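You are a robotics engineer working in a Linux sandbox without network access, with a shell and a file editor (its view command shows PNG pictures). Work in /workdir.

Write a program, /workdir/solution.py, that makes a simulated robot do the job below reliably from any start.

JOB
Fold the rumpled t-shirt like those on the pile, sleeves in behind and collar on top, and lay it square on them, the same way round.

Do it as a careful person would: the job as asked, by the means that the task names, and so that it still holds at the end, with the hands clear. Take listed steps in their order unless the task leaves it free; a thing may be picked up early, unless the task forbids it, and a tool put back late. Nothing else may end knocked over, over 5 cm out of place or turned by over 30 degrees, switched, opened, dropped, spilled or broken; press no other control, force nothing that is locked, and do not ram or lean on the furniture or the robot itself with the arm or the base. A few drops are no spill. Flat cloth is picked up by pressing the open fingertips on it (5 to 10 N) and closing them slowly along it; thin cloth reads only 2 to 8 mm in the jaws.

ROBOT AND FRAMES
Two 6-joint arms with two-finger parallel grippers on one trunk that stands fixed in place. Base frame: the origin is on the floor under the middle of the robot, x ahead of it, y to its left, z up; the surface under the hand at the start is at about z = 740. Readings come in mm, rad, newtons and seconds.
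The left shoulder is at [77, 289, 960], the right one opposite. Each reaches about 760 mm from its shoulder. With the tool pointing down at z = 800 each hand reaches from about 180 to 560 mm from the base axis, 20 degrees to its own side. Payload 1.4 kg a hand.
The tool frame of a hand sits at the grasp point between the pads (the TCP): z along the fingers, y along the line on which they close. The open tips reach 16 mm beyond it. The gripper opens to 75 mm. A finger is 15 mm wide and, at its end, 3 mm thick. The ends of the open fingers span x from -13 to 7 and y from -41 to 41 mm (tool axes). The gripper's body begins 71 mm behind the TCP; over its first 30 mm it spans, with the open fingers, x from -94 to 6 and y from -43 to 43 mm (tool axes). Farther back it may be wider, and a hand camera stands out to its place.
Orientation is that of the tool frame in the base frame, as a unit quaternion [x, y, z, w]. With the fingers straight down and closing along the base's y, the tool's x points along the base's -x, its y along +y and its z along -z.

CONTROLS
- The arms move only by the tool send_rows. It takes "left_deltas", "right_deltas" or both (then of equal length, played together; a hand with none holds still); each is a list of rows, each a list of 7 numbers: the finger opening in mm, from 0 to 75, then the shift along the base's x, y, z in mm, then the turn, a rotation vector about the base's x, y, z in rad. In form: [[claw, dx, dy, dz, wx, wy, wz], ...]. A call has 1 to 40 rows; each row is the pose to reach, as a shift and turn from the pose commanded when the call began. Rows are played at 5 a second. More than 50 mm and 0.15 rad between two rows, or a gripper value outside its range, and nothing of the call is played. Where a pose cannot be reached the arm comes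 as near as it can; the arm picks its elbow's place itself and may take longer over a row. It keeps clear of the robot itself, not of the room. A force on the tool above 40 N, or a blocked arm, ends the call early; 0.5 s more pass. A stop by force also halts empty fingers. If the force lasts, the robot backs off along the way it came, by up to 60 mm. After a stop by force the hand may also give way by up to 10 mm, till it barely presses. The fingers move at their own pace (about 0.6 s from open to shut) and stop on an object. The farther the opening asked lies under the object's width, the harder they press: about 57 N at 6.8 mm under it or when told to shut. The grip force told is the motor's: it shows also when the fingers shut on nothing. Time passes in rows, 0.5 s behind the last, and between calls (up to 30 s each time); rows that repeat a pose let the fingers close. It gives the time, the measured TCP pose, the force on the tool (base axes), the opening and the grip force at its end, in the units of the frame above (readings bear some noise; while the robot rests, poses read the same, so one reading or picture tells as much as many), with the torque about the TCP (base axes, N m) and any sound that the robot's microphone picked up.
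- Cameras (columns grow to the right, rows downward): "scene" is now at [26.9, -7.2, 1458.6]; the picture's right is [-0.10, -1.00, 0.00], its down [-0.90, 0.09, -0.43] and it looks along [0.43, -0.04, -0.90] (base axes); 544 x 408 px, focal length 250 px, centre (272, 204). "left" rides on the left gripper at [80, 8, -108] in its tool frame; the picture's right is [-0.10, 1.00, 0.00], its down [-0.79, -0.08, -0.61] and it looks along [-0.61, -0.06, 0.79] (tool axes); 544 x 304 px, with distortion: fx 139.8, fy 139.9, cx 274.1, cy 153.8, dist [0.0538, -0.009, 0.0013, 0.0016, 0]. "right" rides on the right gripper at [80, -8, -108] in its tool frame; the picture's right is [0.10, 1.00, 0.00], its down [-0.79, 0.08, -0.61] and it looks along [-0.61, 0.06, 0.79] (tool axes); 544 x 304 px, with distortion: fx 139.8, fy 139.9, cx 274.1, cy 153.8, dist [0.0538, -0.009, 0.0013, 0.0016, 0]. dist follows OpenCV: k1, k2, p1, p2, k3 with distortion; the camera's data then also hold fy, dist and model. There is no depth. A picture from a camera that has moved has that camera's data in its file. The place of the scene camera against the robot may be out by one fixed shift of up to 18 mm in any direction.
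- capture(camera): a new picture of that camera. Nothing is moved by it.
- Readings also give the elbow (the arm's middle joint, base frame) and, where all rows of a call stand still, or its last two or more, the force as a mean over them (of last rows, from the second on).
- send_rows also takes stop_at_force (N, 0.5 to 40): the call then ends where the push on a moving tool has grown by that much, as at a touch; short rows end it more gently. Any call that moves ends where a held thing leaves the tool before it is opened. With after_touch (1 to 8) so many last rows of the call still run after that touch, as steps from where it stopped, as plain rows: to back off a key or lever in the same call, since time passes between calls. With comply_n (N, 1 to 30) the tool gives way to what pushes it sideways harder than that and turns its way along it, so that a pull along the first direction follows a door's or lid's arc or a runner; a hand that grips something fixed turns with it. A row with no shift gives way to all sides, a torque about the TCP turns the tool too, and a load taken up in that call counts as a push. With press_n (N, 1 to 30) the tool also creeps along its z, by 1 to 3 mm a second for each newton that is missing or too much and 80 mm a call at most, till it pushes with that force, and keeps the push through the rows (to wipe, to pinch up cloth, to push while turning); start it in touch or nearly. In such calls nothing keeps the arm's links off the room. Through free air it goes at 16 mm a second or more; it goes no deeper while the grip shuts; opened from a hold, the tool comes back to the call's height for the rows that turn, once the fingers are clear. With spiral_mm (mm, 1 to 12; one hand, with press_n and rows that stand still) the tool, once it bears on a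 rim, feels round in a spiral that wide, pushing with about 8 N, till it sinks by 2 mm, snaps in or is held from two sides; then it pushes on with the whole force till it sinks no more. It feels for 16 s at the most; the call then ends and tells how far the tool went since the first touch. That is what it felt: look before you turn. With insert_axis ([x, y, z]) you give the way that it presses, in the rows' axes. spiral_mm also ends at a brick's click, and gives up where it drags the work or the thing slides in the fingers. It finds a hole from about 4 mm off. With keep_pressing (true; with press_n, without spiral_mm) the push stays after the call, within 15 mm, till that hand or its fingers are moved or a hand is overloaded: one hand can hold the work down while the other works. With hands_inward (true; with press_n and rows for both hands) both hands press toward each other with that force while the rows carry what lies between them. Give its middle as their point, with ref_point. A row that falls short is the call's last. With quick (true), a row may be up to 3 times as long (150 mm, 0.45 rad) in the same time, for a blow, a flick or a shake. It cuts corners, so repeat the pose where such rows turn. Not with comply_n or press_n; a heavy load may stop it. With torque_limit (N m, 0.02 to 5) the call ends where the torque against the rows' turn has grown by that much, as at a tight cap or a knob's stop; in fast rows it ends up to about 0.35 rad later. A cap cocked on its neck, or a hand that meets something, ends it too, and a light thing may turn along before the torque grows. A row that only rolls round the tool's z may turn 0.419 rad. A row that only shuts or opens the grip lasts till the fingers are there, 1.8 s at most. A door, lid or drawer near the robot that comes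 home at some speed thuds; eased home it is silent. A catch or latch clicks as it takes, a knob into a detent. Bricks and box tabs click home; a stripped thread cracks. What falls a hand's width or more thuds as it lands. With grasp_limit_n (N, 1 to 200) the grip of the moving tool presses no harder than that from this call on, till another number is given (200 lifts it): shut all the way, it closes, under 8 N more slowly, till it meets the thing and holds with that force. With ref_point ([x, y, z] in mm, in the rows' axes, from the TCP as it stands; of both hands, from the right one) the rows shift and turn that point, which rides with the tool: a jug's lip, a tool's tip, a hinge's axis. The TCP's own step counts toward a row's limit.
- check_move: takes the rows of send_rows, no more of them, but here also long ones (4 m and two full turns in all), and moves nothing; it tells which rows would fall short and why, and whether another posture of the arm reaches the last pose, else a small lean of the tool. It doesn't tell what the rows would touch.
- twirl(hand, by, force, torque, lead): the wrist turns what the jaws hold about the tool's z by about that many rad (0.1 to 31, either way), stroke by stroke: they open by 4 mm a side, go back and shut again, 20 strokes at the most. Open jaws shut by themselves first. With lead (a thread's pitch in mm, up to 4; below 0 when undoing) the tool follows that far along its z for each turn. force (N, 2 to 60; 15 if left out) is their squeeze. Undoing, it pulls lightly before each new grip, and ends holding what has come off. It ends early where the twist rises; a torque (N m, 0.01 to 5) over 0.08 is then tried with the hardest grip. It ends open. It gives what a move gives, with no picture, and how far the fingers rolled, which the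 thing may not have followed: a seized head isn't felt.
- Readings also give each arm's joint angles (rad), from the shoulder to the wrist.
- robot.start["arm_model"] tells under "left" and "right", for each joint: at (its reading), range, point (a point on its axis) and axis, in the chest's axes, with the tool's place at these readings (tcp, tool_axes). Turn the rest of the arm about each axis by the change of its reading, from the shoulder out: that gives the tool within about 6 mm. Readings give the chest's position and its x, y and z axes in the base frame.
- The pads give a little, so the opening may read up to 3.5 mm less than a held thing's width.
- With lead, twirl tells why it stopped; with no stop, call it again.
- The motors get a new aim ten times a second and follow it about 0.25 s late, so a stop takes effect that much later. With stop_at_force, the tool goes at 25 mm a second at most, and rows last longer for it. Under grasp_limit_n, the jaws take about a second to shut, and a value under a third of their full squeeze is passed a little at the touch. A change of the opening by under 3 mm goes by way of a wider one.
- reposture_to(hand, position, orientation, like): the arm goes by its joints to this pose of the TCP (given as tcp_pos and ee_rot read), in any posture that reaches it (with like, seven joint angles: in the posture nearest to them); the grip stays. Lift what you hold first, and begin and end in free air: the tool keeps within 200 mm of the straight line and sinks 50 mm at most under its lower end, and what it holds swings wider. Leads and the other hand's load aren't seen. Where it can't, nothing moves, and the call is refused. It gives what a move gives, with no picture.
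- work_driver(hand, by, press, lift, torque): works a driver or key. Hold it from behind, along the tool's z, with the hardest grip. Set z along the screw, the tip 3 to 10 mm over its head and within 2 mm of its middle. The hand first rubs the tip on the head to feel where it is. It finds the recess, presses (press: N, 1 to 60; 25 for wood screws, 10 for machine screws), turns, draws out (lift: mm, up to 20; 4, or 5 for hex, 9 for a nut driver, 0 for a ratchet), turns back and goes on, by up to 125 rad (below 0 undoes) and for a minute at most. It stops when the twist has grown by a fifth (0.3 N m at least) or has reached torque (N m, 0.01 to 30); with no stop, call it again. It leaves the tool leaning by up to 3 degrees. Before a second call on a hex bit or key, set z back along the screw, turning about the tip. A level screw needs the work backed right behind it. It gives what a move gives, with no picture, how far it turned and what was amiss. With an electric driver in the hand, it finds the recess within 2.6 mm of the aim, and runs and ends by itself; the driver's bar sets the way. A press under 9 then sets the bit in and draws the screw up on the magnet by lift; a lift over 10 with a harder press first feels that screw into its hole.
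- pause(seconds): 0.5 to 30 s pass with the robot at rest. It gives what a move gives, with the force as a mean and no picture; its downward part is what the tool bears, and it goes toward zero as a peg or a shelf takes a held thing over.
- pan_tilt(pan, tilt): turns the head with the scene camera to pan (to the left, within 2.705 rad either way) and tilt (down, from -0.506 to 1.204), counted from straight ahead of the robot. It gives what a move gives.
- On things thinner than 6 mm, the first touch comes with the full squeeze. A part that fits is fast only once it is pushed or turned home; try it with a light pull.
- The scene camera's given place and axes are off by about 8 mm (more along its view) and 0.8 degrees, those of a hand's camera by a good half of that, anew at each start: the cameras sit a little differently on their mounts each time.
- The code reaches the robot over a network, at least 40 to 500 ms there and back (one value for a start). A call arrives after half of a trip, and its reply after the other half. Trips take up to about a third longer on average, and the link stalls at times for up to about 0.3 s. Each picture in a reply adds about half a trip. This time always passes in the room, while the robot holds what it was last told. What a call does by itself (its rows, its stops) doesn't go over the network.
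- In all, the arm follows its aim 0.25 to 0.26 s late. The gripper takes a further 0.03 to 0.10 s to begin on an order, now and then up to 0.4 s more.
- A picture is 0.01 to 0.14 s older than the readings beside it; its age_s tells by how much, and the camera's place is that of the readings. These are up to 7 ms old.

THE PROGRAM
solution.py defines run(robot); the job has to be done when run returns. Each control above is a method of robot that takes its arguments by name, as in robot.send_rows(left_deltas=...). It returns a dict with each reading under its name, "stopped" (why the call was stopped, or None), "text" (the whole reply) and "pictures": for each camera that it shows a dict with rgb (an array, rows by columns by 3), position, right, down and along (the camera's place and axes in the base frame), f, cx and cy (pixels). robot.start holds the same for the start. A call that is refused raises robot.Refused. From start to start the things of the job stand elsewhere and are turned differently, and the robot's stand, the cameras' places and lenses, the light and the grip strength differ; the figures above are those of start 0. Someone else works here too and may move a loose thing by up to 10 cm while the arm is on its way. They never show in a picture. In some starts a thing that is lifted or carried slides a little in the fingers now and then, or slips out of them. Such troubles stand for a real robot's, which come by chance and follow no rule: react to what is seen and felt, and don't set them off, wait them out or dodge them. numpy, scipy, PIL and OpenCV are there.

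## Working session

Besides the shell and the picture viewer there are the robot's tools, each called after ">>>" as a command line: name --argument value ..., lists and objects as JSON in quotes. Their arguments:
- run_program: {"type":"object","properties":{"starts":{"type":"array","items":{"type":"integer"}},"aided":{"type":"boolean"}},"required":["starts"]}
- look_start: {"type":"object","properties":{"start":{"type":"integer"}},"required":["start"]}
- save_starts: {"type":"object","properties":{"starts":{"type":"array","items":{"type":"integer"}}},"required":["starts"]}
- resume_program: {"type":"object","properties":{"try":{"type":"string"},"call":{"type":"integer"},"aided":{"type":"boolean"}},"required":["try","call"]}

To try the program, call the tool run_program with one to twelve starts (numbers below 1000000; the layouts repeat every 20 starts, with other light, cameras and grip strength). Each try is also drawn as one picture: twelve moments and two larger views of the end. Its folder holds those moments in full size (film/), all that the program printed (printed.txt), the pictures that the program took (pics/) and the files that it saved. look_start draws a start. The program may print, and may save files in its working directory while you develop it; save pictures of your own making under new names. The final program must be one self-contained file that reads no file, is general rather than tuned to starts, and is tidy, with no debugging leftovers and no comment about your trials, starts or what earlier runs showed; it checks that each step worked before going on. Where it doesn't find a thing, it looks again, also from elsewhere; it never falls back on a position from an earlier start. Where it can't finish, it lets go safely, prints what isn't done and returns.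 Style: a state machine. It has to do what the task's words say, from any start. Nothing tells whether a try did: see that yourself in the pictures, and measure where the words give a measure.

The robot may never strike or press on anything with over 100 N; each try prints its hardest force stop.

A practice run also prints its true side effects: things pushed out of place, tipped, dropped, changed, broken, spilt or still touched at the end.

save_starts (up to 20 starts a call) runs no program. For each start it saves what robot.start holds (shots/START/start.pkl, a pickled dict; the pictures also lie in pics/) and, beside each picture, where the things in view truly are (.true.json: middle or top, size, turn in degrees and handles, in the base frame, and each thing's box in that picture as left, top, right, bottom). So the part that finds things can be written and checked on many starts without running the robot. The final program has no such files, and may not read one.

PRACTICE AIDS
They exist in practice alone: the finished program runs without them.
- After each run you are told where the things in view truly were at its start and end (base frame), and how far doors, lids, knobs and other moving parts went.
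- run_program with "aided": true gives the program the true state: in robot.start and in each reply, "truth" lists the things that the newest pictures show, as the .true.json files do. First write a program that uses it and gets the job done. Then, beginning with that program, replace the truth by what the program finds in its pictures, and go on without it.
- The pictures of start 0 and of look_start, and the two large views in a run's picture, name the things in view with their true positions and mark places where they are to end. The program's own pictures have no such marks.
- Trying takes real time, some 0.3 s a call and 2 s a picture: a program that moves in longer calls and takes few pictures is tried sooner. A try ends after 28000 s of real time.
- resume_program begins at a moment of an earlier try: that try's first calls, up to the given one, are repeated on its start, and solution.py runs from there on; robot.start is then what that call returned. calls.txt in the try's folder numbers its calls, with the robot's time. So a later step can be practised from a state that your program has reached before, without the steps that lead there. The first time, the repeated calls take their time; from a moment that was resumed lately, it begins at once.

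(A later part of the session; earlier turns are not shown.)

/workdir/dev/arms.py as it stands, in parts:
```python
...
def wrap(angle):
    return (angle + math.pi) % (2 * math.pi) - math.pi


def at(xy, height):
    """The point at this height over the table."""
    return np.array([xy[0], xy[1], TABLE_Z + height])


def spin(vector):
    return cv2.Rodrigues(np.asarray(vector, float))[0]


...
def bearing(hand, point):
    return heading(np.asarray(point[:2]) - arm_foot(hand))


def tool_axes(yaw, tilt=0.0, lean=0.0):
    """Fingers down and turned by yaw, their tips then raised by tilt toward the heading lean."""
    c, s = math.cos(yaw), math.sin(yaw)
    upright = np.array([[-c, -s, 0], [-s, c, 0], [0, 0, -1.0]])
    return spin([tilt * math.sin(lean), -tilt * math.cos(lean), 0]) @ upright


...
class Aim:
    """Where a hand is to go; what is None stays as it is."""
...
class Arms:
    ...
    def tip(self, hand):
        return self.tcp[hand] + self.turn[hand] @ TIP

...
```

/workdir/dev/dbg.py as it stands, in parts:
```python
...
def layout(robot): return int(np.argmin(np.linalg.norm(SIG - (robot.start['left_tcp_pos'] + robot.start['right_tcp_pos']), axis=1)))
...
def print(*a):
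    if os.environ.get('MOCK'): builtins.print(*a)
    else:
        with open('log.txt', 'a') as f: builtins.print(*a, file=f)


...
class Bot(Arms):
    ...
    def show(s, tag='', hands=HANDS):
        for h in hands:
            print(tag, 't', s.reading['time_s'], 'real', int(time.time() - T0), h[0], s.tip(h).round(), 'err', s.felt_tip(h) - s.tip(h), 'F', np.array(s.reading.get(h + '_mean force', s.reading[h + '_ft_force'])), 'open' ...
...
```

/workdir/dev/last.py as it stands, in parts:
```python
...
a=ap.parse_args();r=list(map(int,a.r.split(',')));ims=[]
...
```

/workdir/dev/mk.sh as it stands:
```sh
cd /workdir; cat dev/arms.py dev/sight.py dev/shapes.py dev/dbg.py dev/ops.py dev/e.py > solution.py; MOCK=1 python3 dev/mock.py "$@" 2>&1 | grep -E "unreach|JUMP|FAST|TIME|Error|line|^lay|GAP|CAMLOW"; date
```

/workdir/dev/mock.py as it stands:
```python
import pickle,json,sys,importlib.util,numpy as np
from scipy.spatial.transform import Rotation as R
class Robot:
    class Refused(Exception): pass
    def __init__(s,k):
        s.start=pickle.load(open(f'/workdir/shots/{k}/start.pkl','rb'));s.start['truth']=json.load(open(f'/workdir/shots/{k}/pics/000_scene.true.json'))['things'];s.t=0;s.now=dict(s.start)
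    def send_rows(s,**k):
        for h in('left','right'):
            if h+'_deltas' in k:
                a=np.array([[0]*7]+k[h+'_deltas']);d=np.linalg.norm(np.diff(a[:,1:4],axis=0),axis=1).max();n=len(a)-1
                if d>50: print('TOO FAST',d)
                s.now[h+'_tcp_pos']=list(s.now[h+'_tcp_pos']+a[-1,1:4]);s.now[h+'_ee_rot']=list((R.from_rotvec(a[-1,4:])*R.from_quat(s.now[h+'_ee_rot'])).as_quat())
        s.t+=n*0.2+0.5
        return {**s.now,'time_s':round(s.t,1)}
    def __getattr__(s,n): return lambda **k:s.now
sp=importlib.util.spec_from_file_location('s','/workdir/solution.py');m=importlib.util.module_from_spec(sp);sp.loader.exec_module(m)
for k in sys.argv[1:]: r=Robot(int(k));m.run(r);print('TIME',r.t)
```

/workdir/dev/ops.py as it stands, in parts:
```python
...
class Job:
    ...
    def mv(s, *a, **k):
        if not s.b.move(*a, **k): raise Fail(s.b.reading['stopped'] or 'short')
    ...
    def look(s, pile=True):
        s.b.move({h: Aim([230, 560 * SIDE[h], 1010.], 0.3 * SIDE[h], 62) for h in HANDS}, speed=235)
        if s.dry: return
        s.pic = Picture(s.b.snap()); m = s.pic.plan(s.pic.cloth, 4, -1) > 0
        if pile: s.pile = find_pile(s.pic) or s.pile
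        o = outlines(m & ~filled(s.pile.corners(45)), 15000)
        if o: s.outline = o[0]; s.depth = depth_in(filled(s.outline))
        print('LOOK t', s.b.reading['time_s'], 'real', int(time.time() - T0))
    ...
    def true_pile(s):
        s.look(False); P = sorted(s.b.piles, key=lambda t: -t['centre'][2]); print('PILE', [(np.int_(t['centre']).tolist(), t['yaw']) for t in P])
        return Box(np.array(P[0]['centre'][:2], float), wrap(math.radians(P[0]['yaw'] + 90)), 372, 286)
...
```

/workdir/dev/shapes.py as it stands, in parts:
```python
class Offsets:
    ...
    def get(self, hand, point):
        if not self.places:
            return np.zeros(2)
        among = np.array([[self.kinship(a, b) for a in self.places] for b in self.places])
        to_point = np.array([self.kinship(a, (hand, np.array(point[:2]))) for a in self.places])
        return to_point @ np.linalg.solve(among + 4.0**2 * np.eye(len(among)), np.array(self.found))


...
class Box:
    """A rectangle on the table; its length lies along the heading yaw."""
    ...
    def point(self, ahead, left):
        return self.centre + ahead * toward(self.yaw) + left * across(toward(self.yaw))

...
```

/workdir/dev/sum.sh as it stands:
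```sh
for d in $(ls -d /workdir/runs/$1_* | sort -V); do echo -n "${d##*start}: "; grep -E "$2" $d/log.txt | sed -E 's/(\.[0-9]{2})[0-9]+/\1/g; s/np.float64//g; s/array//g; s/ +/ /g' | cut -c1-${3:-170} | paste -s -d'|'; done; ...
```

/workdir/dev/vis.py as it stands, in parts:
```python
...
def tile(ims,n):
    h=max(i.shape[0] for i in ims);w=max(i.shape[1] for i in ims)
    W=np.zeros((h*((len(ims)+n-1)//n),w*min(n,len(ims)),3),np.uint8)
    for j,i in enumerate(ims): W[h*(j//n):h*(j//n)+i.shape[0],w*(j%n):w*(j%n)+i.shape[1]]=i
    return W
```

View /workdir/view/a.png

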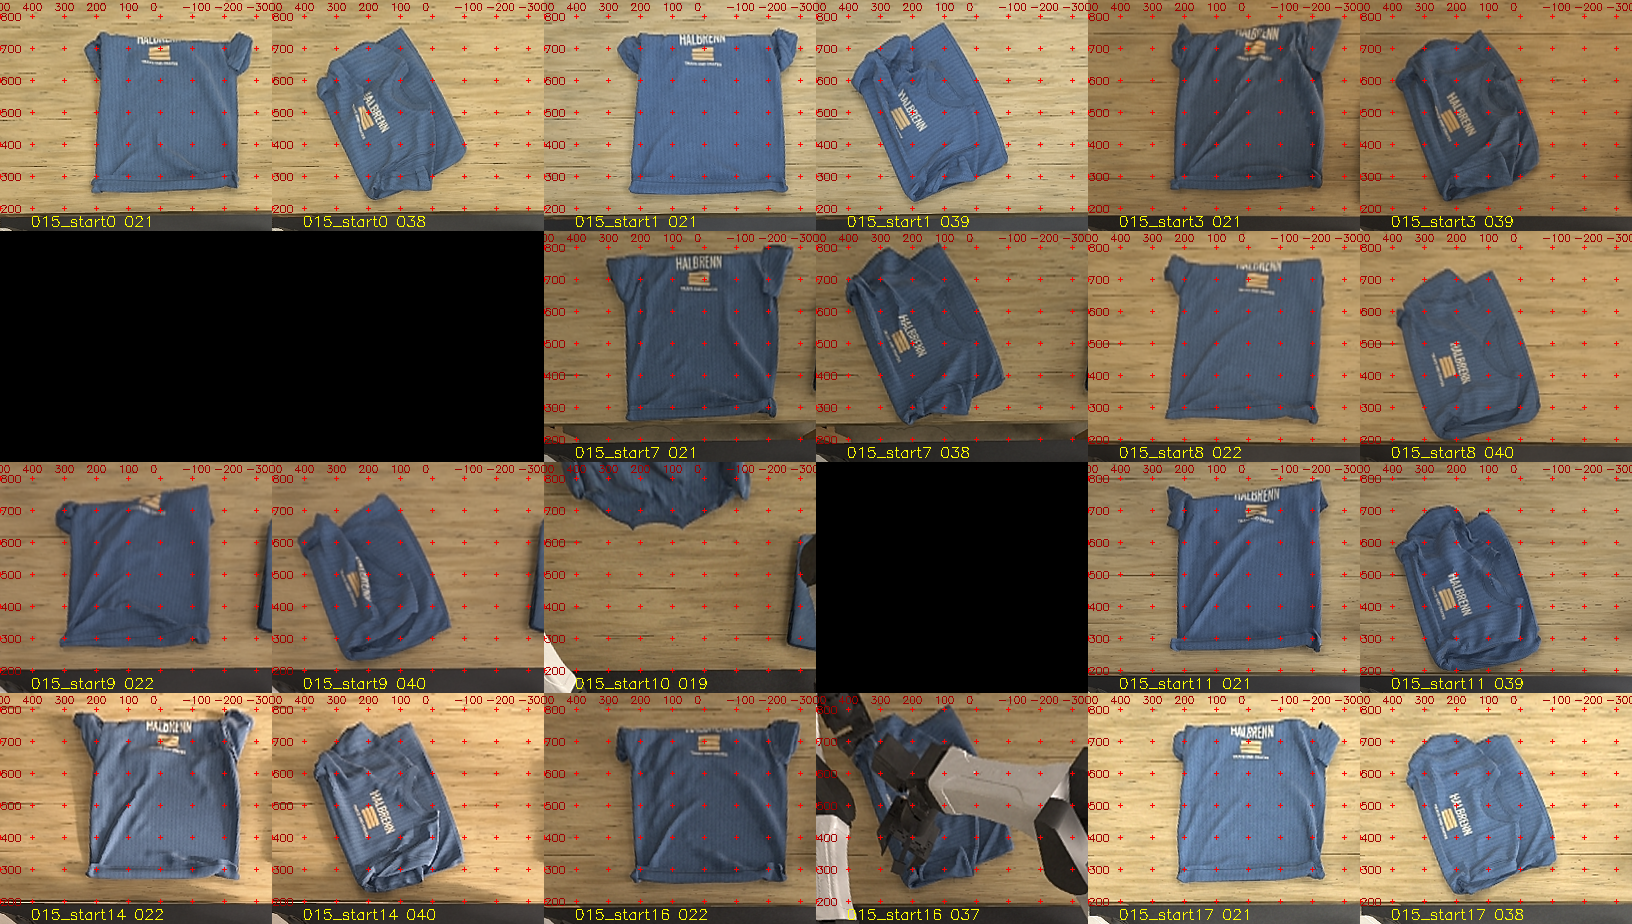

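```bash
cd /workdir && sh dev/sum.sh 015 "push|stop.* r |VAR [0-9]" 90 | cut -c1-260; grep -E "closed|up t|reg|press" runs/015_start6/log.txt; grep -E "closed|up t|reg|truth|hang" runs/015_start0/log.txt | tail -12; python3 dev/last.py 015 -k 0 -i=-3,-2,-1 -n 3 -s 1 --raw; cp view/a.png view/b.png; python3 dev/last.py 015 -k 9,8,14 -i=-1 -n 3 -s 1 --raw;  python3 -c "
import sys;sys.path.insert(0,'dev')
from vis import *
cv2.imwrite('view/a.png',tile([cv2.imread('view/b.png'),cv2.imread('view/a.png')],1))"
```

```text
0: VAR 120|push0 t 69.5 real 628 r [ 350. -717. 752.] err [-3.2 5. 5. ] F [-1.6 0.7 1.5] open 0.0 43.|push1 t 74.3 real 634 r [ 363. -378. 752.] err [5.2 3.8 9.5] F [-6.5 -8.5 16.5] open 0.0 4|stop t 101.0 real 767 r [430. 24. 859.] err [0. 0. 0.] F [ 6.8 3.9 
1: VAR 120|push0 t 84.4 real 623 r [ 283. -730. 752.] err [-3. 3.9 5.1] F [-0.7 0.5 0.9] open 0.0 41.|stop t 89.1 real 629 r [ 283. -445. 762.] err [0. 0. 0.] F [0.1 2.9 1.8] open 0.0 0.1
3: VAR 120|push0 t 73.6 real 535 r [ 233. -671. 752.] err [-1.9 1.1 3.2] F [-2.7 6.1 1.2] open 0.0 39|stop t 77.5 real 541 r [ 208. -432. 750.] err [0. 0. 0.] F [ 0.6 -3.4 -1.6] open 0.0 40.1
6: 
7: VAR 190|push0 t 68.7 real 543 r [ 316. -656. 752.] err [-2.8 0.1 0.3] F [-3.4 5.8 0.7] open 0.0 42|stop t 71.8 real 547 r [ 310. -452. 763.] err [0. 0. 0.] F [-1.6 2. 1.7] open 0.0 0.0
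8: VAR 260|push0 t 77.6 real 638 r [ 311. -724. 752.] err [-1.6 3.7 4.1] F [0.3 1. 1.9] open 0.0 44.9|stop t 80.1 real 640 r [ 298. -639. 748.] err [0. 0. 0.] F [-3. 5.7 1.3] open 0.0 0.1
9: VAR 260|push0 t 72.9 real 618 r [ 293. -646. 752.] err [-2.7 3.7 0.2] F [-3. 7.1 0.7] open 0.0 40.|stop t 74.1 real 619 r [ 295. -620. 750.] err [0. 0. 0.] F [-3.3 5.8 1.2] open 0.0 0.1
10: stop t 30.2 real 359 r [ 728. -113. 1345.] err [0. 0. 0.] F [-2.5 -0.7 -0.3] open 3.1 57.7
11: VAR 260|push0 t 74.7 real 601 r [ 320. -745. 752.] err [-1.4 2.7 2.5] F [ 0.3 -0.3 1.4] open 0.0 4|stop t 77.2 real 604 r [ 300. -650. 749.] err [0. 0. 0.] F [-2.3 5.6 1.5] open 0.0 0.0
14: VAR 120|push0 t 80.0 real 609 r [ 326. -752. 752.] err [-1.8 1.3 2.9] F [-3.3 6. 1.8] open 0.0 41.|stop t 85.0 real 616 r [ 323. -405. 758.] err [0. 0. 0.] F [-1.3 1.7 2.3] open 0.0 0.0
16: stop t 67.4 real 727 r [266. 213. 889.] err [0. 0. 0.] F [-1.4 -1.9 0.7] open 60.5 0.0
17: VAR 190|push0 t 71.0 real 584 r [ 275. -705. 752.] err [-0.8 -0.7 2.2] F [-2.5 7.1 1. ] open 0.0 4|stop t 76.7 real 593 r [ 288. -333. 757.] err [0. 0. 0.] F [-1. 2.3 1.3] open 0.0 0.1
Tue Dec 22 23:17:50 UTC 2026
  reg left guess [0. 0.] [4.2 7. ] 1.0
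  reg right guess [3.5 5.9] [10.4  7.3] 1.0
press t 12.3 real 16 l [605.  82. 740.] err [-0.1  0.2  7.6] F [-8.1  3.9  9.4] open 61.9 0.0
press t 12.3 real 16 r [ 546. -282.  740.] err [-1.7  0.3  3.3] F [-2.7  0.8  1.7] open 62.6 0.0
closed t 18.2 real 86 l [605.  82. 741.] err [ 4.3 -4.1  6.2] F [ 4.5 -3.2  4.9] open 0.0 21.3
closed t 18.2 real 86 r [ 546. -282.  736.] err [-2.   0.8  4.7] F [-7.  -0.2  6.2] open 4.4 6.0
up t 20.1 real 123 l [605.  82. 775.] err [-1.3 -1.8 -4.2] F [ 0.5 -0.6 -2.9] open 0.0 21.4
up t 20.1 real 123 r [ 546. -282.  775.] err [-0.1  1.7 -3.2] F [-1.1  0.5 -2.2] open 3.1 57.3
  truth [[753, 101, 742], [373, -75, 747], [309, 27, 762], [635, 242, 744]] neck [574, 75, 746] open 0.44 top 801.0 {}
  reg left guess [-12.8 -10.8] [ -5.4 -10.3] 0.82
  reg right guess [ -7.8 -12.4] [ -6.9 -21.3] 1.0
closed t 89.5 real 685 l [333. 230. 737.] err [-3.6  6.1  5.5] F [ 1.7 -2.1 14.3] open 6.1 28.1
closed t 89.5 real 685 r [444.   2. 740.] err [5.  5.2 6.1] F [-2.8 -2.7  6.4] open 2.1 10.9
up t 90.7 real 693 l [333. 230. 775.] err [ 2.5  1.3 -2.5] F [ 0.9 -0.2 -2.4] open 6.0 28.3
up t 90.7 real 693 r [444.   2. 775.] err [-0.2  1.9 -3.7] F [-0.3  0.3 -2.6] open 2.0 10.0
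hang t 95.1 real 725 l [ 345.  274. 1250.] err [-2.5 -2.5 -7.9] F [0.4 1.1 1.1] open 5.1 56.8
hang t 95.1 real 725 r [ 401.   23. 1242.] err [0. 0. 0.] F [3.2 2.7 2.4] open 2.0 10.0
  truth [[341, 157, 796], [276, 207, 963], [314, 145, 1041], [366, 249, 783]] neck [402, 55, 1086] open 0.09 top 1265.0 {}
  truth [[412, 167, 745], [522, 216, 775], [604, 192, 772], [425, 229, 751]] neck [678, 92, 816] open 0.18 top 999.0 {}
  truth [[409, 165, 745], [519, 207, 765], [525, 158, 747], [424, 229, 750]] neck [529, 75, 757] open 0.21 top 869.0 {}
```

View /workdir/view/a.png

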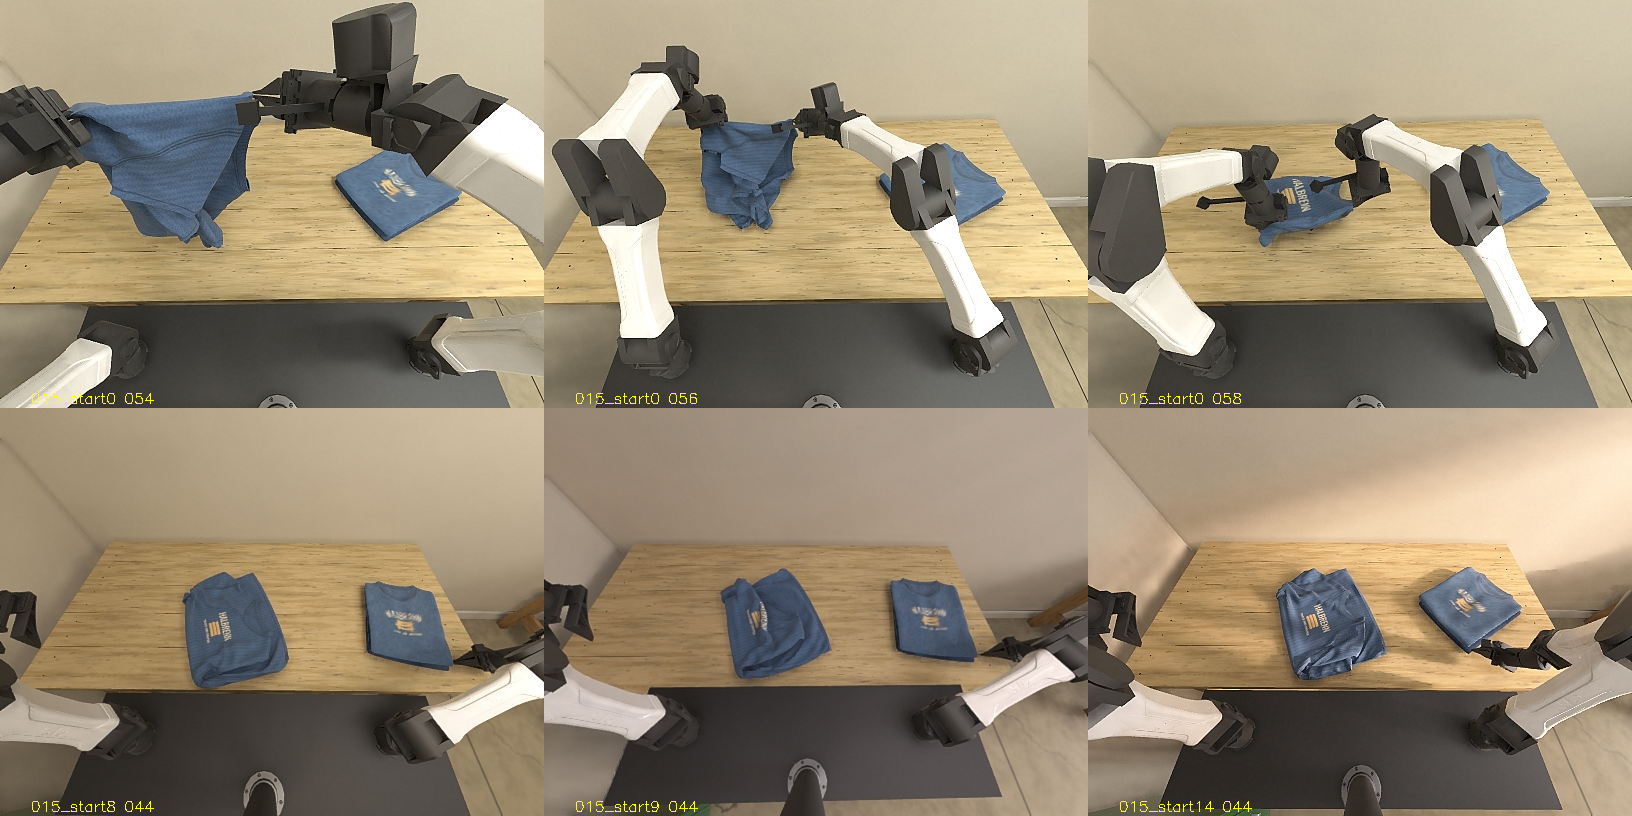

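```bash
cd /workdir && python3 dev/last.py 015 -k 1,17,8 -i=6 -n 3 -s 0.85 -r 190,780,-130,400; cp view/a.png view/b.png; python3 -c "
import sys;sys.path.insert(0,'dev')
from vis import *
g=lambda c,i:cv2.imread(sorted(glob.glob('runs/015_start0/pics/*_%s.png'%c))[i])
cv2.imwrite('view/a.png',np.vstack([np.pad(cv2.imread('view/b.png'),((0,0),(0,300),(0,0)))[:,:1632],np.hstack([g('left',-1),g('right',-1),g('scene',5)[:304]])]))"; grep truth runs/015_start1/log.txt | cut -c1-140
```

```text
  truth [[681, 125, 742], [627, -310, 742], [290, -80, 741], [342, -77, 751]] neck [340, 170, 747] open 0.46 top 791.0 {}
  truth [[681, 125, 742], [627, -310, 742], [290, -80, 741], [342, -77, 751]] neck [340, 170, 747] open 0.46 top 791.0 {}
  truth [[514, 208, 1448], [520, -211, 1429], [517, -252, 873], [456, 181, 903]] neck [540, 24, 795] open 0.12 top 1467.0 {}
  truth [[291, 226, 751], [281, -230, 759], [714, -222, 741], [643, 216, 741]] neck [591, 22, 742] open 0.63 top 792.0 {}
  truth [[769, 14, 779], [350, -96, 815], [379, -177, 962], [772, -11, 1043]] neck [636, -98, 909] open 0.12 top 1172.0 {}
  truth [[763, 100, 742], [357, -76, 742], [341, 31, 759], [667, 243, 745]] neck [600, 72, 747] open 0.45 top 806.0 {}
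  truth [[763, 100, 742], [357, -76, 742], [341, 31, 759], [667, 243, 745]] neck [600, 72, 747] open 0.45 top 806.0 {}
```

View /workdir/view/a.png

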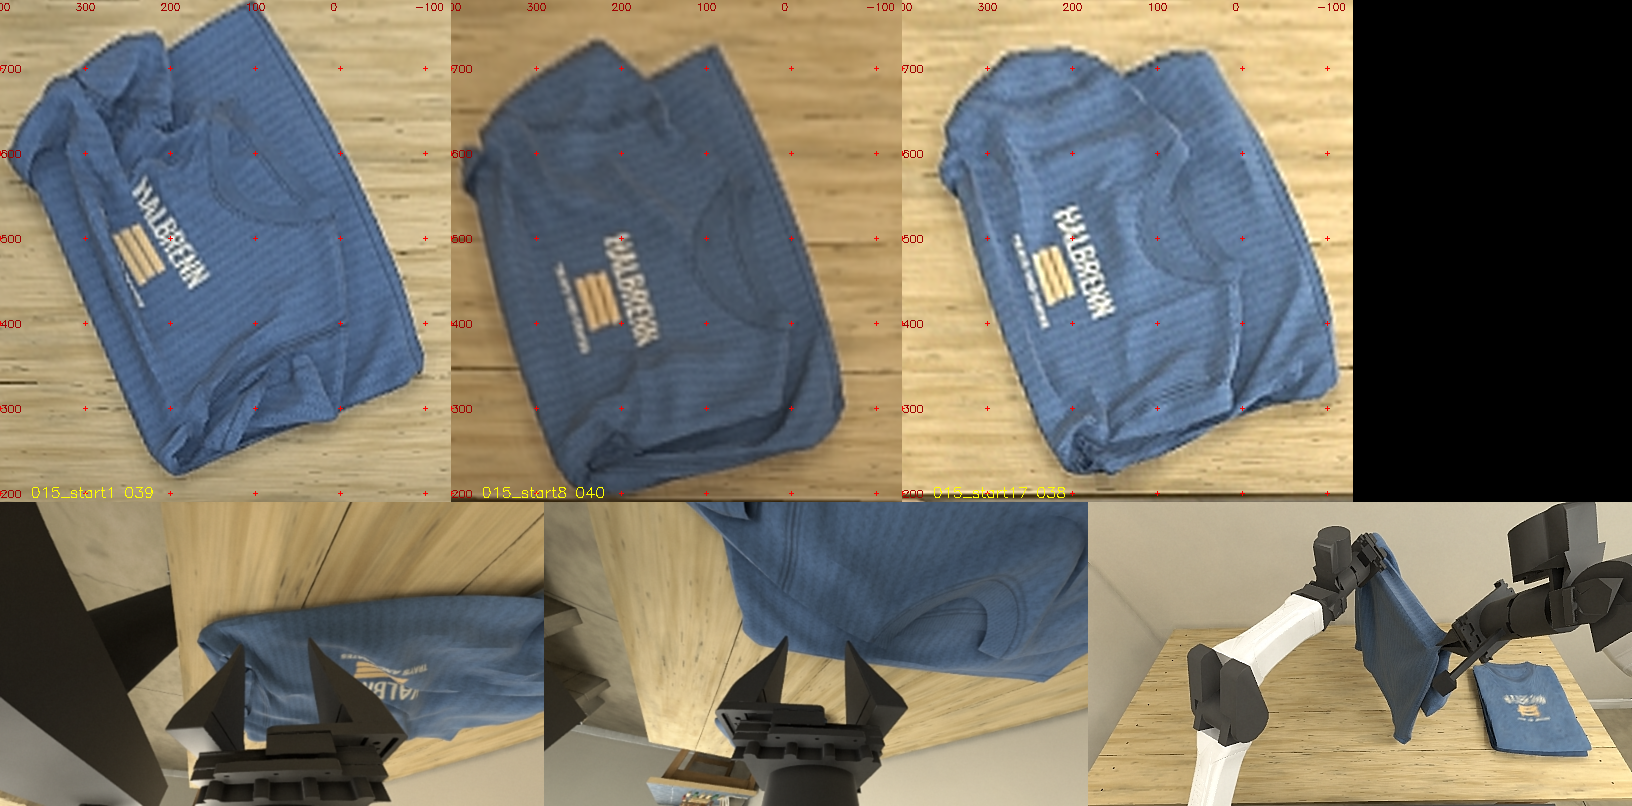

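```bash
cd /workdir && cp dev/e.py dev/e015.py && cat > dev/e.py <<'E'
def run(robot):
    k = layout(robot); j = Job(robot); b = j.b; v = [1, 8, 9, 11, 14, 16, 17, 18].index(k)
    if os.environ.get('MOCK'): j.dry = 1e-9; j.true_pile = lambda: (j.look(), Box(np.array([450., -540]), 0, 372, 286))[1]
    robot.pan_tilt(pan=0, tilt=1.0); j.look()
    lean, h0, rise, op, d, top = [(0, 9, 0, 75, 0, 0), (0, 7, 6, 75, 0, 0), (-0.15, 9, 0, 75, 0, 0), (0.2, 7, 6, 75, 0, 0), (0, 9, 0, 0, 150, 0), (0, 7, 6, 0, 150, 0), (0, 34, 0, 75, 0, 1), (0, 7, 6, 40, 130, 0)][v]; print('VAR', lean, h0, rise, op, d, top)
    for side in (-1, 1):
      try:
        g = j.true_pile(); push = g.yaw - side * 1.57; R = 190 if d else 1e5; cor = g.point(R, 0)
        def T(t, gap, h, **k):
            t = side * t * 80 / R; bx = Box(cor + spin([0, 0, t])[:2, :2] @ (g.centre - cor), g.yaw + t, 0, 0); p = at(bx.point(-d, 0 if top else side * (g.width / 2 + gap)), h); push = bx.yaw - side * 1.57
            yaw = bearing('right', p) + np.clip(wrap(push + math.pi - bearing('right', p)), -1.9, 1.9)
            return {**k, 'right': Aim(p, axes=tool_axes(yaw, lean, push), grip=op)}
        j.mv(T(0, 40, 130), T(0, 40, 50), T(0, 40, h0, speed=100)); b.show('push', ['right'])
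        for t in (0.5, 1): j.mv(T(t, 10, h0 + rise * t), speed=80); b.show('push', ['right'])
        j.mv(T(1, 30, 50), T(1, 30, 130))
      except Fail as f: print('FAIL', f); j.mv({'right': Aim(b.tip('right') + [0, 0, 120])})
    j.true_pile()
E
sh dev/mk.sh 1 14 17 | cut -c1-150
```

```text
TIME 25.000000000000004
TIME 26.6
TIME 22.000000000000007
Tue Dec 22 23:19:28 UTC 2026
```

>>> run_program --starts '[1,8,9,11,14,16,17,18]' --aided true

```text
start 1: the program ran to its end; ended at 36 s after 17 calls; force stops 0; side effects: none; picture: runs/016_start1/film.png
truly, at the start (base frame, mm): blue t-shirt middle [454.0, 5.0, 753.0], its own corners (two of the hem, then the upper outer ends) [[681.0, 125.0, 742.0], [627.0, -310.0, 742.0], [290.0, -80.0, 741.0], [342.0, -77.0, 751.0]], the middle of its top edge [340.0, 170.0, 747.0], 46% lying open
truly, at the end (base frame, mm): blue t-shirt middle [454.0, 5.0, 753.0], its own corners (two of the hem, then the upper outer ends) [[681.0, 125.0, 742.0], [627.0, -310.0, 742.0], [290.0, -80.0, 741.0], [342.0, -77.0, 751.0]], the middle of its top edge [340.0, 170.0, 747.0], 46% lying open; folded blue t-shirt middle [447.0, -537.0, 769.0], turned -99.0 degrees; folded blue t-shirt middle [452.0, -541.0, 749.0], turned -100.0 degrees

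start 8: the program ran to its end; ended at 34 s after 17 calls; force stops 0; side effects: none; picture: runs/016_start8/film.png
truly, at the start (base frame, mm): blue t-shirt middle [445.0, 0.0, 753.0], its own corners (two of the hem, then the upper outer ends) [[680.0, 104.0, 742.0], [597.0, -326.0, 742.0], [276.0, -74.0, 741.0], [328.0, -74.0, 751.0]], the middle of its top edge [343.0, 172.0, 747.0], 45% lying open
truly, at the end (base frame, mm): blue t-shirt middle [445.0, 0.0, 753.0], its own corners (two of the hem, then the upper outer ends) [[680.0, 104.0, 742.0], [597.0, -326.0, 742.0], [276.0, -74.0, 741.0], [328.0, -74.0, 751.0]], the middle of its top edge [343.0, 172.0, 747.0], 45% lying open; folded blue t-shirt middle [472.0, -554.0, 769.0], turned -90.0 degrees; folded blue t-shirt middle [479.0, -553.0, 749.0], turned -92.0 degrees

start 9: the program ran to its end; ended at 30 s after 17 calls; force stops 0; side effects: none; picture: runs/016_start9/film.png
truly, at the start (base frame, mm): blue t-shirt middle [395.0, 51.0, 753.0], its own corners (two of the hem, then the upper outer ends) [[626.0, 163.0, 742.0], [557.0, -270.0, 742.0], [228.0, -28.0, 741.0], [281.0, -27.0, 751.0]], the middle of its top edge [287.0, 220.0, 747.0], 46% lying open
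truly, at the end (base frame, mm): blue t-shirt middle [395.0, 51.0, 753.0], its own corners (two of the hem, then the upper outer ends) [[626.0, 163.0, 742.0], [557.0, -270.0, 742.0], [228.0, -28.0, 741.0], [281.0, -27.0, 751.0]], the middle of its top edge [287.0, 220.0, 747.0], 46% lying open; folded blue t-shirt middle [466.0, -482.0, 769.0], turned -94.0 degrees; folded blue t-shirt middle [473.0, -482.0, 749.0], turned -95.0 degrees

start 11: the program ran to its end; ended at 32 s after 17 calls; force stops 0; side effects: none; picture: runs/016_start11/film.png
truly, at the start (base frame, mm): blue t-shirt middle [431.0, 34.0, 753.0], its own corners (two of the hem, then the upper outer ends) [[674.0, 115.0, 742.0], [550.0, -306.0, 742.0], [255.0, -23.0, 741.0], [307.0, -28.0, 751.0]], the middle of its top edge [346.0, 215.0, 747.0], 46% lying open; folded blue t-shirt middle [467.0, -554.0, 769.0], turned -89.0 degrees; folded blue t-shirt middle [473.0, -562.0, 749.0], turned -92.0 degrees
truly, at the end (base frame, mm): blue t-shirt middle [431.0, 34.0, 753.0], its own corners (two of the hem, then the upper outer ends) [[674.0, 115.0, 742.0], [550.0, -306.0, 742.0], [255.0, -23.0, 741.0], [307.0, -28.0, 751.0]], the middle of its top edge [346.0, 215.0, 747.0], 46% lying open; folded blue t-shirt middle [469.0, -556.0, 769.0], turned -91.0 degrees; folded blue t-shirt middle [474.0, -558.0, 749.0], turned -92.0 degrees

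start 14: the program ran to its end; ended at 31 s after 17 calls; force stops 0; side effects: none; picture: runs/016_start14/film.png
truly, at the start (base frame, mm): blue t-shirt middle [411.0, 14.0, 753.0], its own corners (two of the hem, then the upper outer ends) [[651.0, 105.0, 742.0], [544.0, -320.0, 742.0], [237.0, -50.0, 741.0], [290.0, -54.0, 751.0]], the middle of its top edge [318.0, 191.0, 747.0], 46% lying open
truly, at the end (base frame, mm): blue t-shirt middle [411.0, 14.0, 753.0], its own corners (two of the hem, then the upper outer ends) [[651.0, 105.0, 742.0], [544.0, -320.0, 742.0], [237.0, -50.0, 741.0], [290.0, -54.0, 751.0]], the middle of its top edge [318.0, 191.0, 747.0], 46% lying open; folded blue t-shirt middle [481.0, -553.0, 769.0], turned -88.0 degrees; folded blue t-shirt middle [486.0, -559.0, 749.0], turned -91.0 degrees

start 16: the program ran to its end; ended at 30 s after 17 calls; force stops 0; side effects: none; picture: runs/016_start16/film.png
truly, at the start (base frame, mm): blue t-shirt middle [448.0, 31.0, 753.0], its own corners (two of the hem, then the upper outer ends) [[671.0, 158.0, 742.0], [631.0, -278.0, 742.0], [286.0, -59.0, 741.0], [339.0, -54.0, 751.0]], the middle of its top edge [329.0, 192.0, 747.0], 46% lying open
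truly, at the end (base frame, mm): blue t-shirt middle [448.0, 31.0, 753.0], its own corners (two of the hem, then the upper outer ends) [[671.0, 158.0, 742.0], [631.0, -278.0, 742.0], [286.0, -59.0, 741.0], [339.0, -54.0, 751.0]], the middle of its top edge [329.0, 192.0, 747.0], 46% lying open; folded blue t-shirt middle [469.0, -523.0, 769.0], turned -96.0 degrees; folded blue t-shirt middle [472.0, -535.0, 749.0], turned -99.0 degrees

start 17: the program ran to its end; ended at 26 s after 17 calls; force stops 0; side effects: none; picture: runs/016_start17/film.png
truly, at the start (base frame, mm): blue t-shirt middle [453.0, 25.0, 753.0], its own corners (two of the hem, then the upper outer ends) [[698.0, 103.0, 742.0], [569.0, -316.0, 742.0], [277.0, -30.0, 741.0], [329.0, -37.0, 751.0]], the middle of its top edge [370.0, 207.0, 747.0], 46% lying open
truly, at the end (base frame, mm): blue t-shirt middle [453.0, 25.0, 753.0], its own corners (two of the hem, then the upper outer ends) [[698.0, 103.0, 742.0], [569.0, -316.0, 742.0], [277.0, -30.0, 741.0], [329.0, -37.0, 751.0]], the middle of its top edge [370.0, 207.0, 747.0], 46% lying open; folded blue t-shirt middle [410.0, -509.0, 769.0], turned -90.0 degrees; folded blue t-shirt middle [416.0, -517.0, 749.0], turned -92.0 degrees

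start 18: the program ran to its end; ended at 37 s after 17 calls; force stops 0; side effects: none; picture: runs/016_start18/film.png
truly, at the start (base frame, mm): blue t-shirt middle [441.0, 12.0, 753.0], its own corners (two of the hem, then the upper outer ends) [[676.0, 114.0, 742.0], [590.0, -316.0, 742.0], [271.0, -61.0, 741.0], [323.0, -62.0, 751.0]], the middle of its top edge [340.0, 184.0, 747.0], 46% lying open
truly, at the end (base frame, mm): blue t-shirt middle [441.0, 12.0, 753.0], its own corners (two of the hem, then the upper outer ends) [[676.0, 114.0, 742.0], [590.0, -316.0, 742.0], [271.0, -61.0, 741.0], [323.0, -62.0, 751.0]], the middle of its top edge [340.0, 184.0, 747.0], 46% lying open; folded blue t-shirt middle [512.0, -536.0, 769.0], turned -84.0 degrees; folded blue t-shirt middle [515.0, -536.0, 749.0], turned -87.0 degrees
```

```bash
cd /workdir && sh dev/sum.sh 016 "VAR|PILE|push|FAIL" 110 | sed -E 's/t [0-9.]+ real [0-9]+ r//g; s/open [0-9. ]+//g'
```

```text
1: VAR 0 9 0 75 0 0|PILE [([446, -553, 769], -94.0), ([451, -566, 749], -96.0)]|push  [ 433. -736. 749.] err [-0.2 1.3 7.4] F [-5.2 5.2 5.7] |push  [ 438. -666. 749.] err [ 2.7 -19.6 1.5] F [ 2.6 -7.5 2.7] |push  [ 441. -626. 749.] err [ 1.6 -11.6 -1.6] F [ 4.9 -6.7 -0.7] |PILE [([458, -469, 769], -95.0), ([463, -481, 749], -98.0)]|push  [ 474. -287. 749.] err [-2.8 -0.2 3.7] F [0. 0.4 1.8] |push  [ 468. -356. 749.] err [ 1.8 5.9 -1.5] F [5.1 1.7 0.1] |push  [ 464. -396. 749.] err [ 0.1 8. -1.8] F [ 3.3 1.1 -1.1] |PILE [([447, -537, 769], -99.0), ([452, -541, 749], -100.0)]
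8: VAR 0 7 6 75 0 0|PILE [([467, -541, 769], -92.0), ([472, -553, 749], -95.0)]|push  [ 461. -724. 747.] err [-5. 4.3 3.2] F [-6.5 6.8 6.5] |push  [ 463. -654. 750.] err [ 6.2 -16.1 1.1] F [ 5.1 -7.8 1.2] |push  [ 464. -614. 753.] err [ 6.6 -17.2 -0.3] F [ 4.7 -7.7 0.1] |PILE [([470, -481, 769], -91.0), ([475, -490, 749], -94.0)]|push  [ 473. -298. 747.] err [-3.4 1. 1.8] F [0.5 0.1 1.3] |push  [ 472. -368. 750.] err [-1.5 6.2 -3. ] F [ 1.8 1.6 -1.6] |push  [ 471. -408. 753.] err [ 0.7 5.2 -0.5] F [-4.1 1.4 -0.1] |PILE [([472, -554, 769], -90.0), ([479, -553, 749], -92.0)]
9: VAR -0.15 9 0 75 0 0|PILE [([462, -475, 769], -96.0), ([466, -488, 749], -99.0)]|push  [ 443. -657. 749.] err [-1.3 3.2 3.1] F [-0.3 0. 2. ] |push  [ 450. -587. 749.] err [-1.7 -4.6 -1. ] F [ 4.7 -6.4 -0.4] |push  [ 454. -548. 749.] err [-2.4 -7.5 -0.7] F [ 4. -5.3 -1.4] |PILE [([467, -408, 769], -94.0), ([472, -420, 749], -96.0)]|push  [ 480. -225. 749.] err [-2.5 -1.3 3.1] F [0.4 0.3 0.9] |push  [ 475. -295. 749.] err [ 0.8 7.1 -1.6] F [ 3.1 1.3 -2.2] |push  [ 472. -335. 749.] err [ 1.2 8.8 -1.4] F [ 4.8 2.3 -2.3] |PILE [([466, -482, 769], -94.0), ([473, -482, 749], -95.0)]
11: VAR 0.2 7 6 75 0 0|PILE [([467, -554, 769], -89.0), ([473, -562, 749], -92.0)]|push  [ 470. -737. 747.] err [-3.5 2. 6.2] F [ 0.1 -0.8 10.4] |push  [ 469. -667. 750.] err [ 5.2 -17. 3.5] F [ 0. -3. 3.2] |push  [ 468. -627. 753.] err [ 7.1 -17.3 2.6] F [-3.8 -0.4 3.4] |PILE [([469, -486, 769], -90.0), ([475, -495, 749], -93.0)]|push  [ 469. -303. 747.] err [-2.2 -0.6 1.8] F [-0.4 0.2 2.7] |push  [ 469. -373. 750.] err [-1.6 4.4 -2.6] F [ 4.5 1.9 -2.3] |push  [ 469. -413. 753.] err [-3.3 5. -4.9] F [ 5.2 0.6 -1.2] |PILE [([469, -556, 769], -91.0), ([474, -558, 749], -92.0)]
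14: VAR 0 9 0 0 150 0|PILE [([469, -559, 769], -88.0), ([475, -565, 749], -90.0)]|push  [ 325. -747. 749.] err [-0.8 -0.2 0.4] F [ 1. -1.1 0.6] |push  [ 297. -644. 749.] err [-4.6 -0. -2.4] F [ 1.6 -5.8 -0.1] |push  [ 286. -566. 749.] err [-4.5 -0.3 -1.7] F [ 0.7 -4. -1.9] |PILE [([491, -496, 769], -116.0), ([488, -497, 749], -118.0)]|push  [ 436. -266. 749.] err [-2.6 1.3 2.7] F [0. 0.1 1.4] |push  [ 369. -349. 749.] err [-1.3 4.1 -2.3] F [ 1.9 0.5 -1.8] |push  [ 327. -415. 749.] err [-3.4 6.1 -1.8] F [ 3. 0.7 -1.4] |PILE [([481, -553, 769], -88.0), ([486, -559, 749], -91.0)]
16: VAR 0 7 6 0 150 0|PILE [([455, -525, 769], -94.0), ([460, -538, 749], -96.0)]|push  [ 293. -697. 747.] err [-1.6 0.4 4. ] F [-0.3 0.5 1.2] |push  [ 275. -591. 750.] err [-4. -2.4 -1.1] F [-0.4 -5.7 0.3] |push  [ 273. -513. 753.] err [-3.9 -0.8 -0.5] F [ 1.3 -3.1 -2. ] |PILE [([486, -467, 769], -123.0), ([480, -468, 749], -125.0)]|push  [ 460. -232. 747.] err [-2.2 1. 3.6] F [-0.7 -0.1 1.9] |push  [ 382. -306. 750.] err [-0.2 5.2 -0.1] F [ 2.5 2.1 -1.1] |push  [ 333. -367. 753.] err [-2.4 4.9 -0.6] F [ 3.8 1. -1.6] |PILE [([469, -523, 769], -96.0), ([472, -535, 749], -99.0)]
17: VAR 0 34 0 75 0 1|PILE [([422, -514, 769], -89.0), ([428, -522, 749], -92.0)]|push  [ 422. -514. 774.] err [-3.2 1.9 3.5] F [-2.2 1.5 2.2] |push  [ 421. -474. 774.] err [ 0.7 -14.8 1.4] F [ 1.6 -5.8 6.7] |push  [ 421. -434. 774.] err [ -1.8 -11.6 0.9] F [ 3.4 -5.8 6.4] |PILE [([417, -461, 769], -95.0), ([421, -478, 749], -97.0)]|push  [ 417. -461. 774.] err [-6.2 1.4 2.7] F [ 0.8 2. 10.9] |push  [ 414. -501. 774.] err [-2.9 10.6 1.9] F [-2. 5.8 7.4] |push  [ 410. -541. 774.] err [-3.4 10.3 1.9] F [-1.3 6.4 6.9] |PILE [([410, -509, 769], -90.0), ([416, -517, 749], -92.0)]
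18: VAR 0 7 6 40 130 0|PILE [([501, -540, 769], -83.0), ([506, -540, 749], -85.0)]|push  [ 394. -737. 747.] err [-0.3 -0.1 2.5] F [ 2. -3.5 6. ] |push  [ 357. -641. 750.] err [-5.3 -1.2 -2. ] F [ 2. -5.2 -1.1] |push  [ 339. -569. 753.] err [-2.5 -3.3 -1.5] F [ 3.2 -5.5 -3.2] |PILE [([515, -468, 769], -110.0), ([514, -468, 749], -112.0)]|push  [ 455. -252. 747.] err [-0.5 0.9 3.5] F [0.2 0.7 2.2] |push  [ 398. -337. 750.] err [-1.6 6.3 -3.9] F [ 3.9 1.4 -2. ] |push  [ 363. -403. 753.] err [-5.1 5.1 -1.9] F [ 3.4 0.8 -1.1] |PILE [([512, -536, 769], -84.0), ([515, -536, 749], -87.0)]
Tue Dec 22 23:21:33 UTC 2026
```

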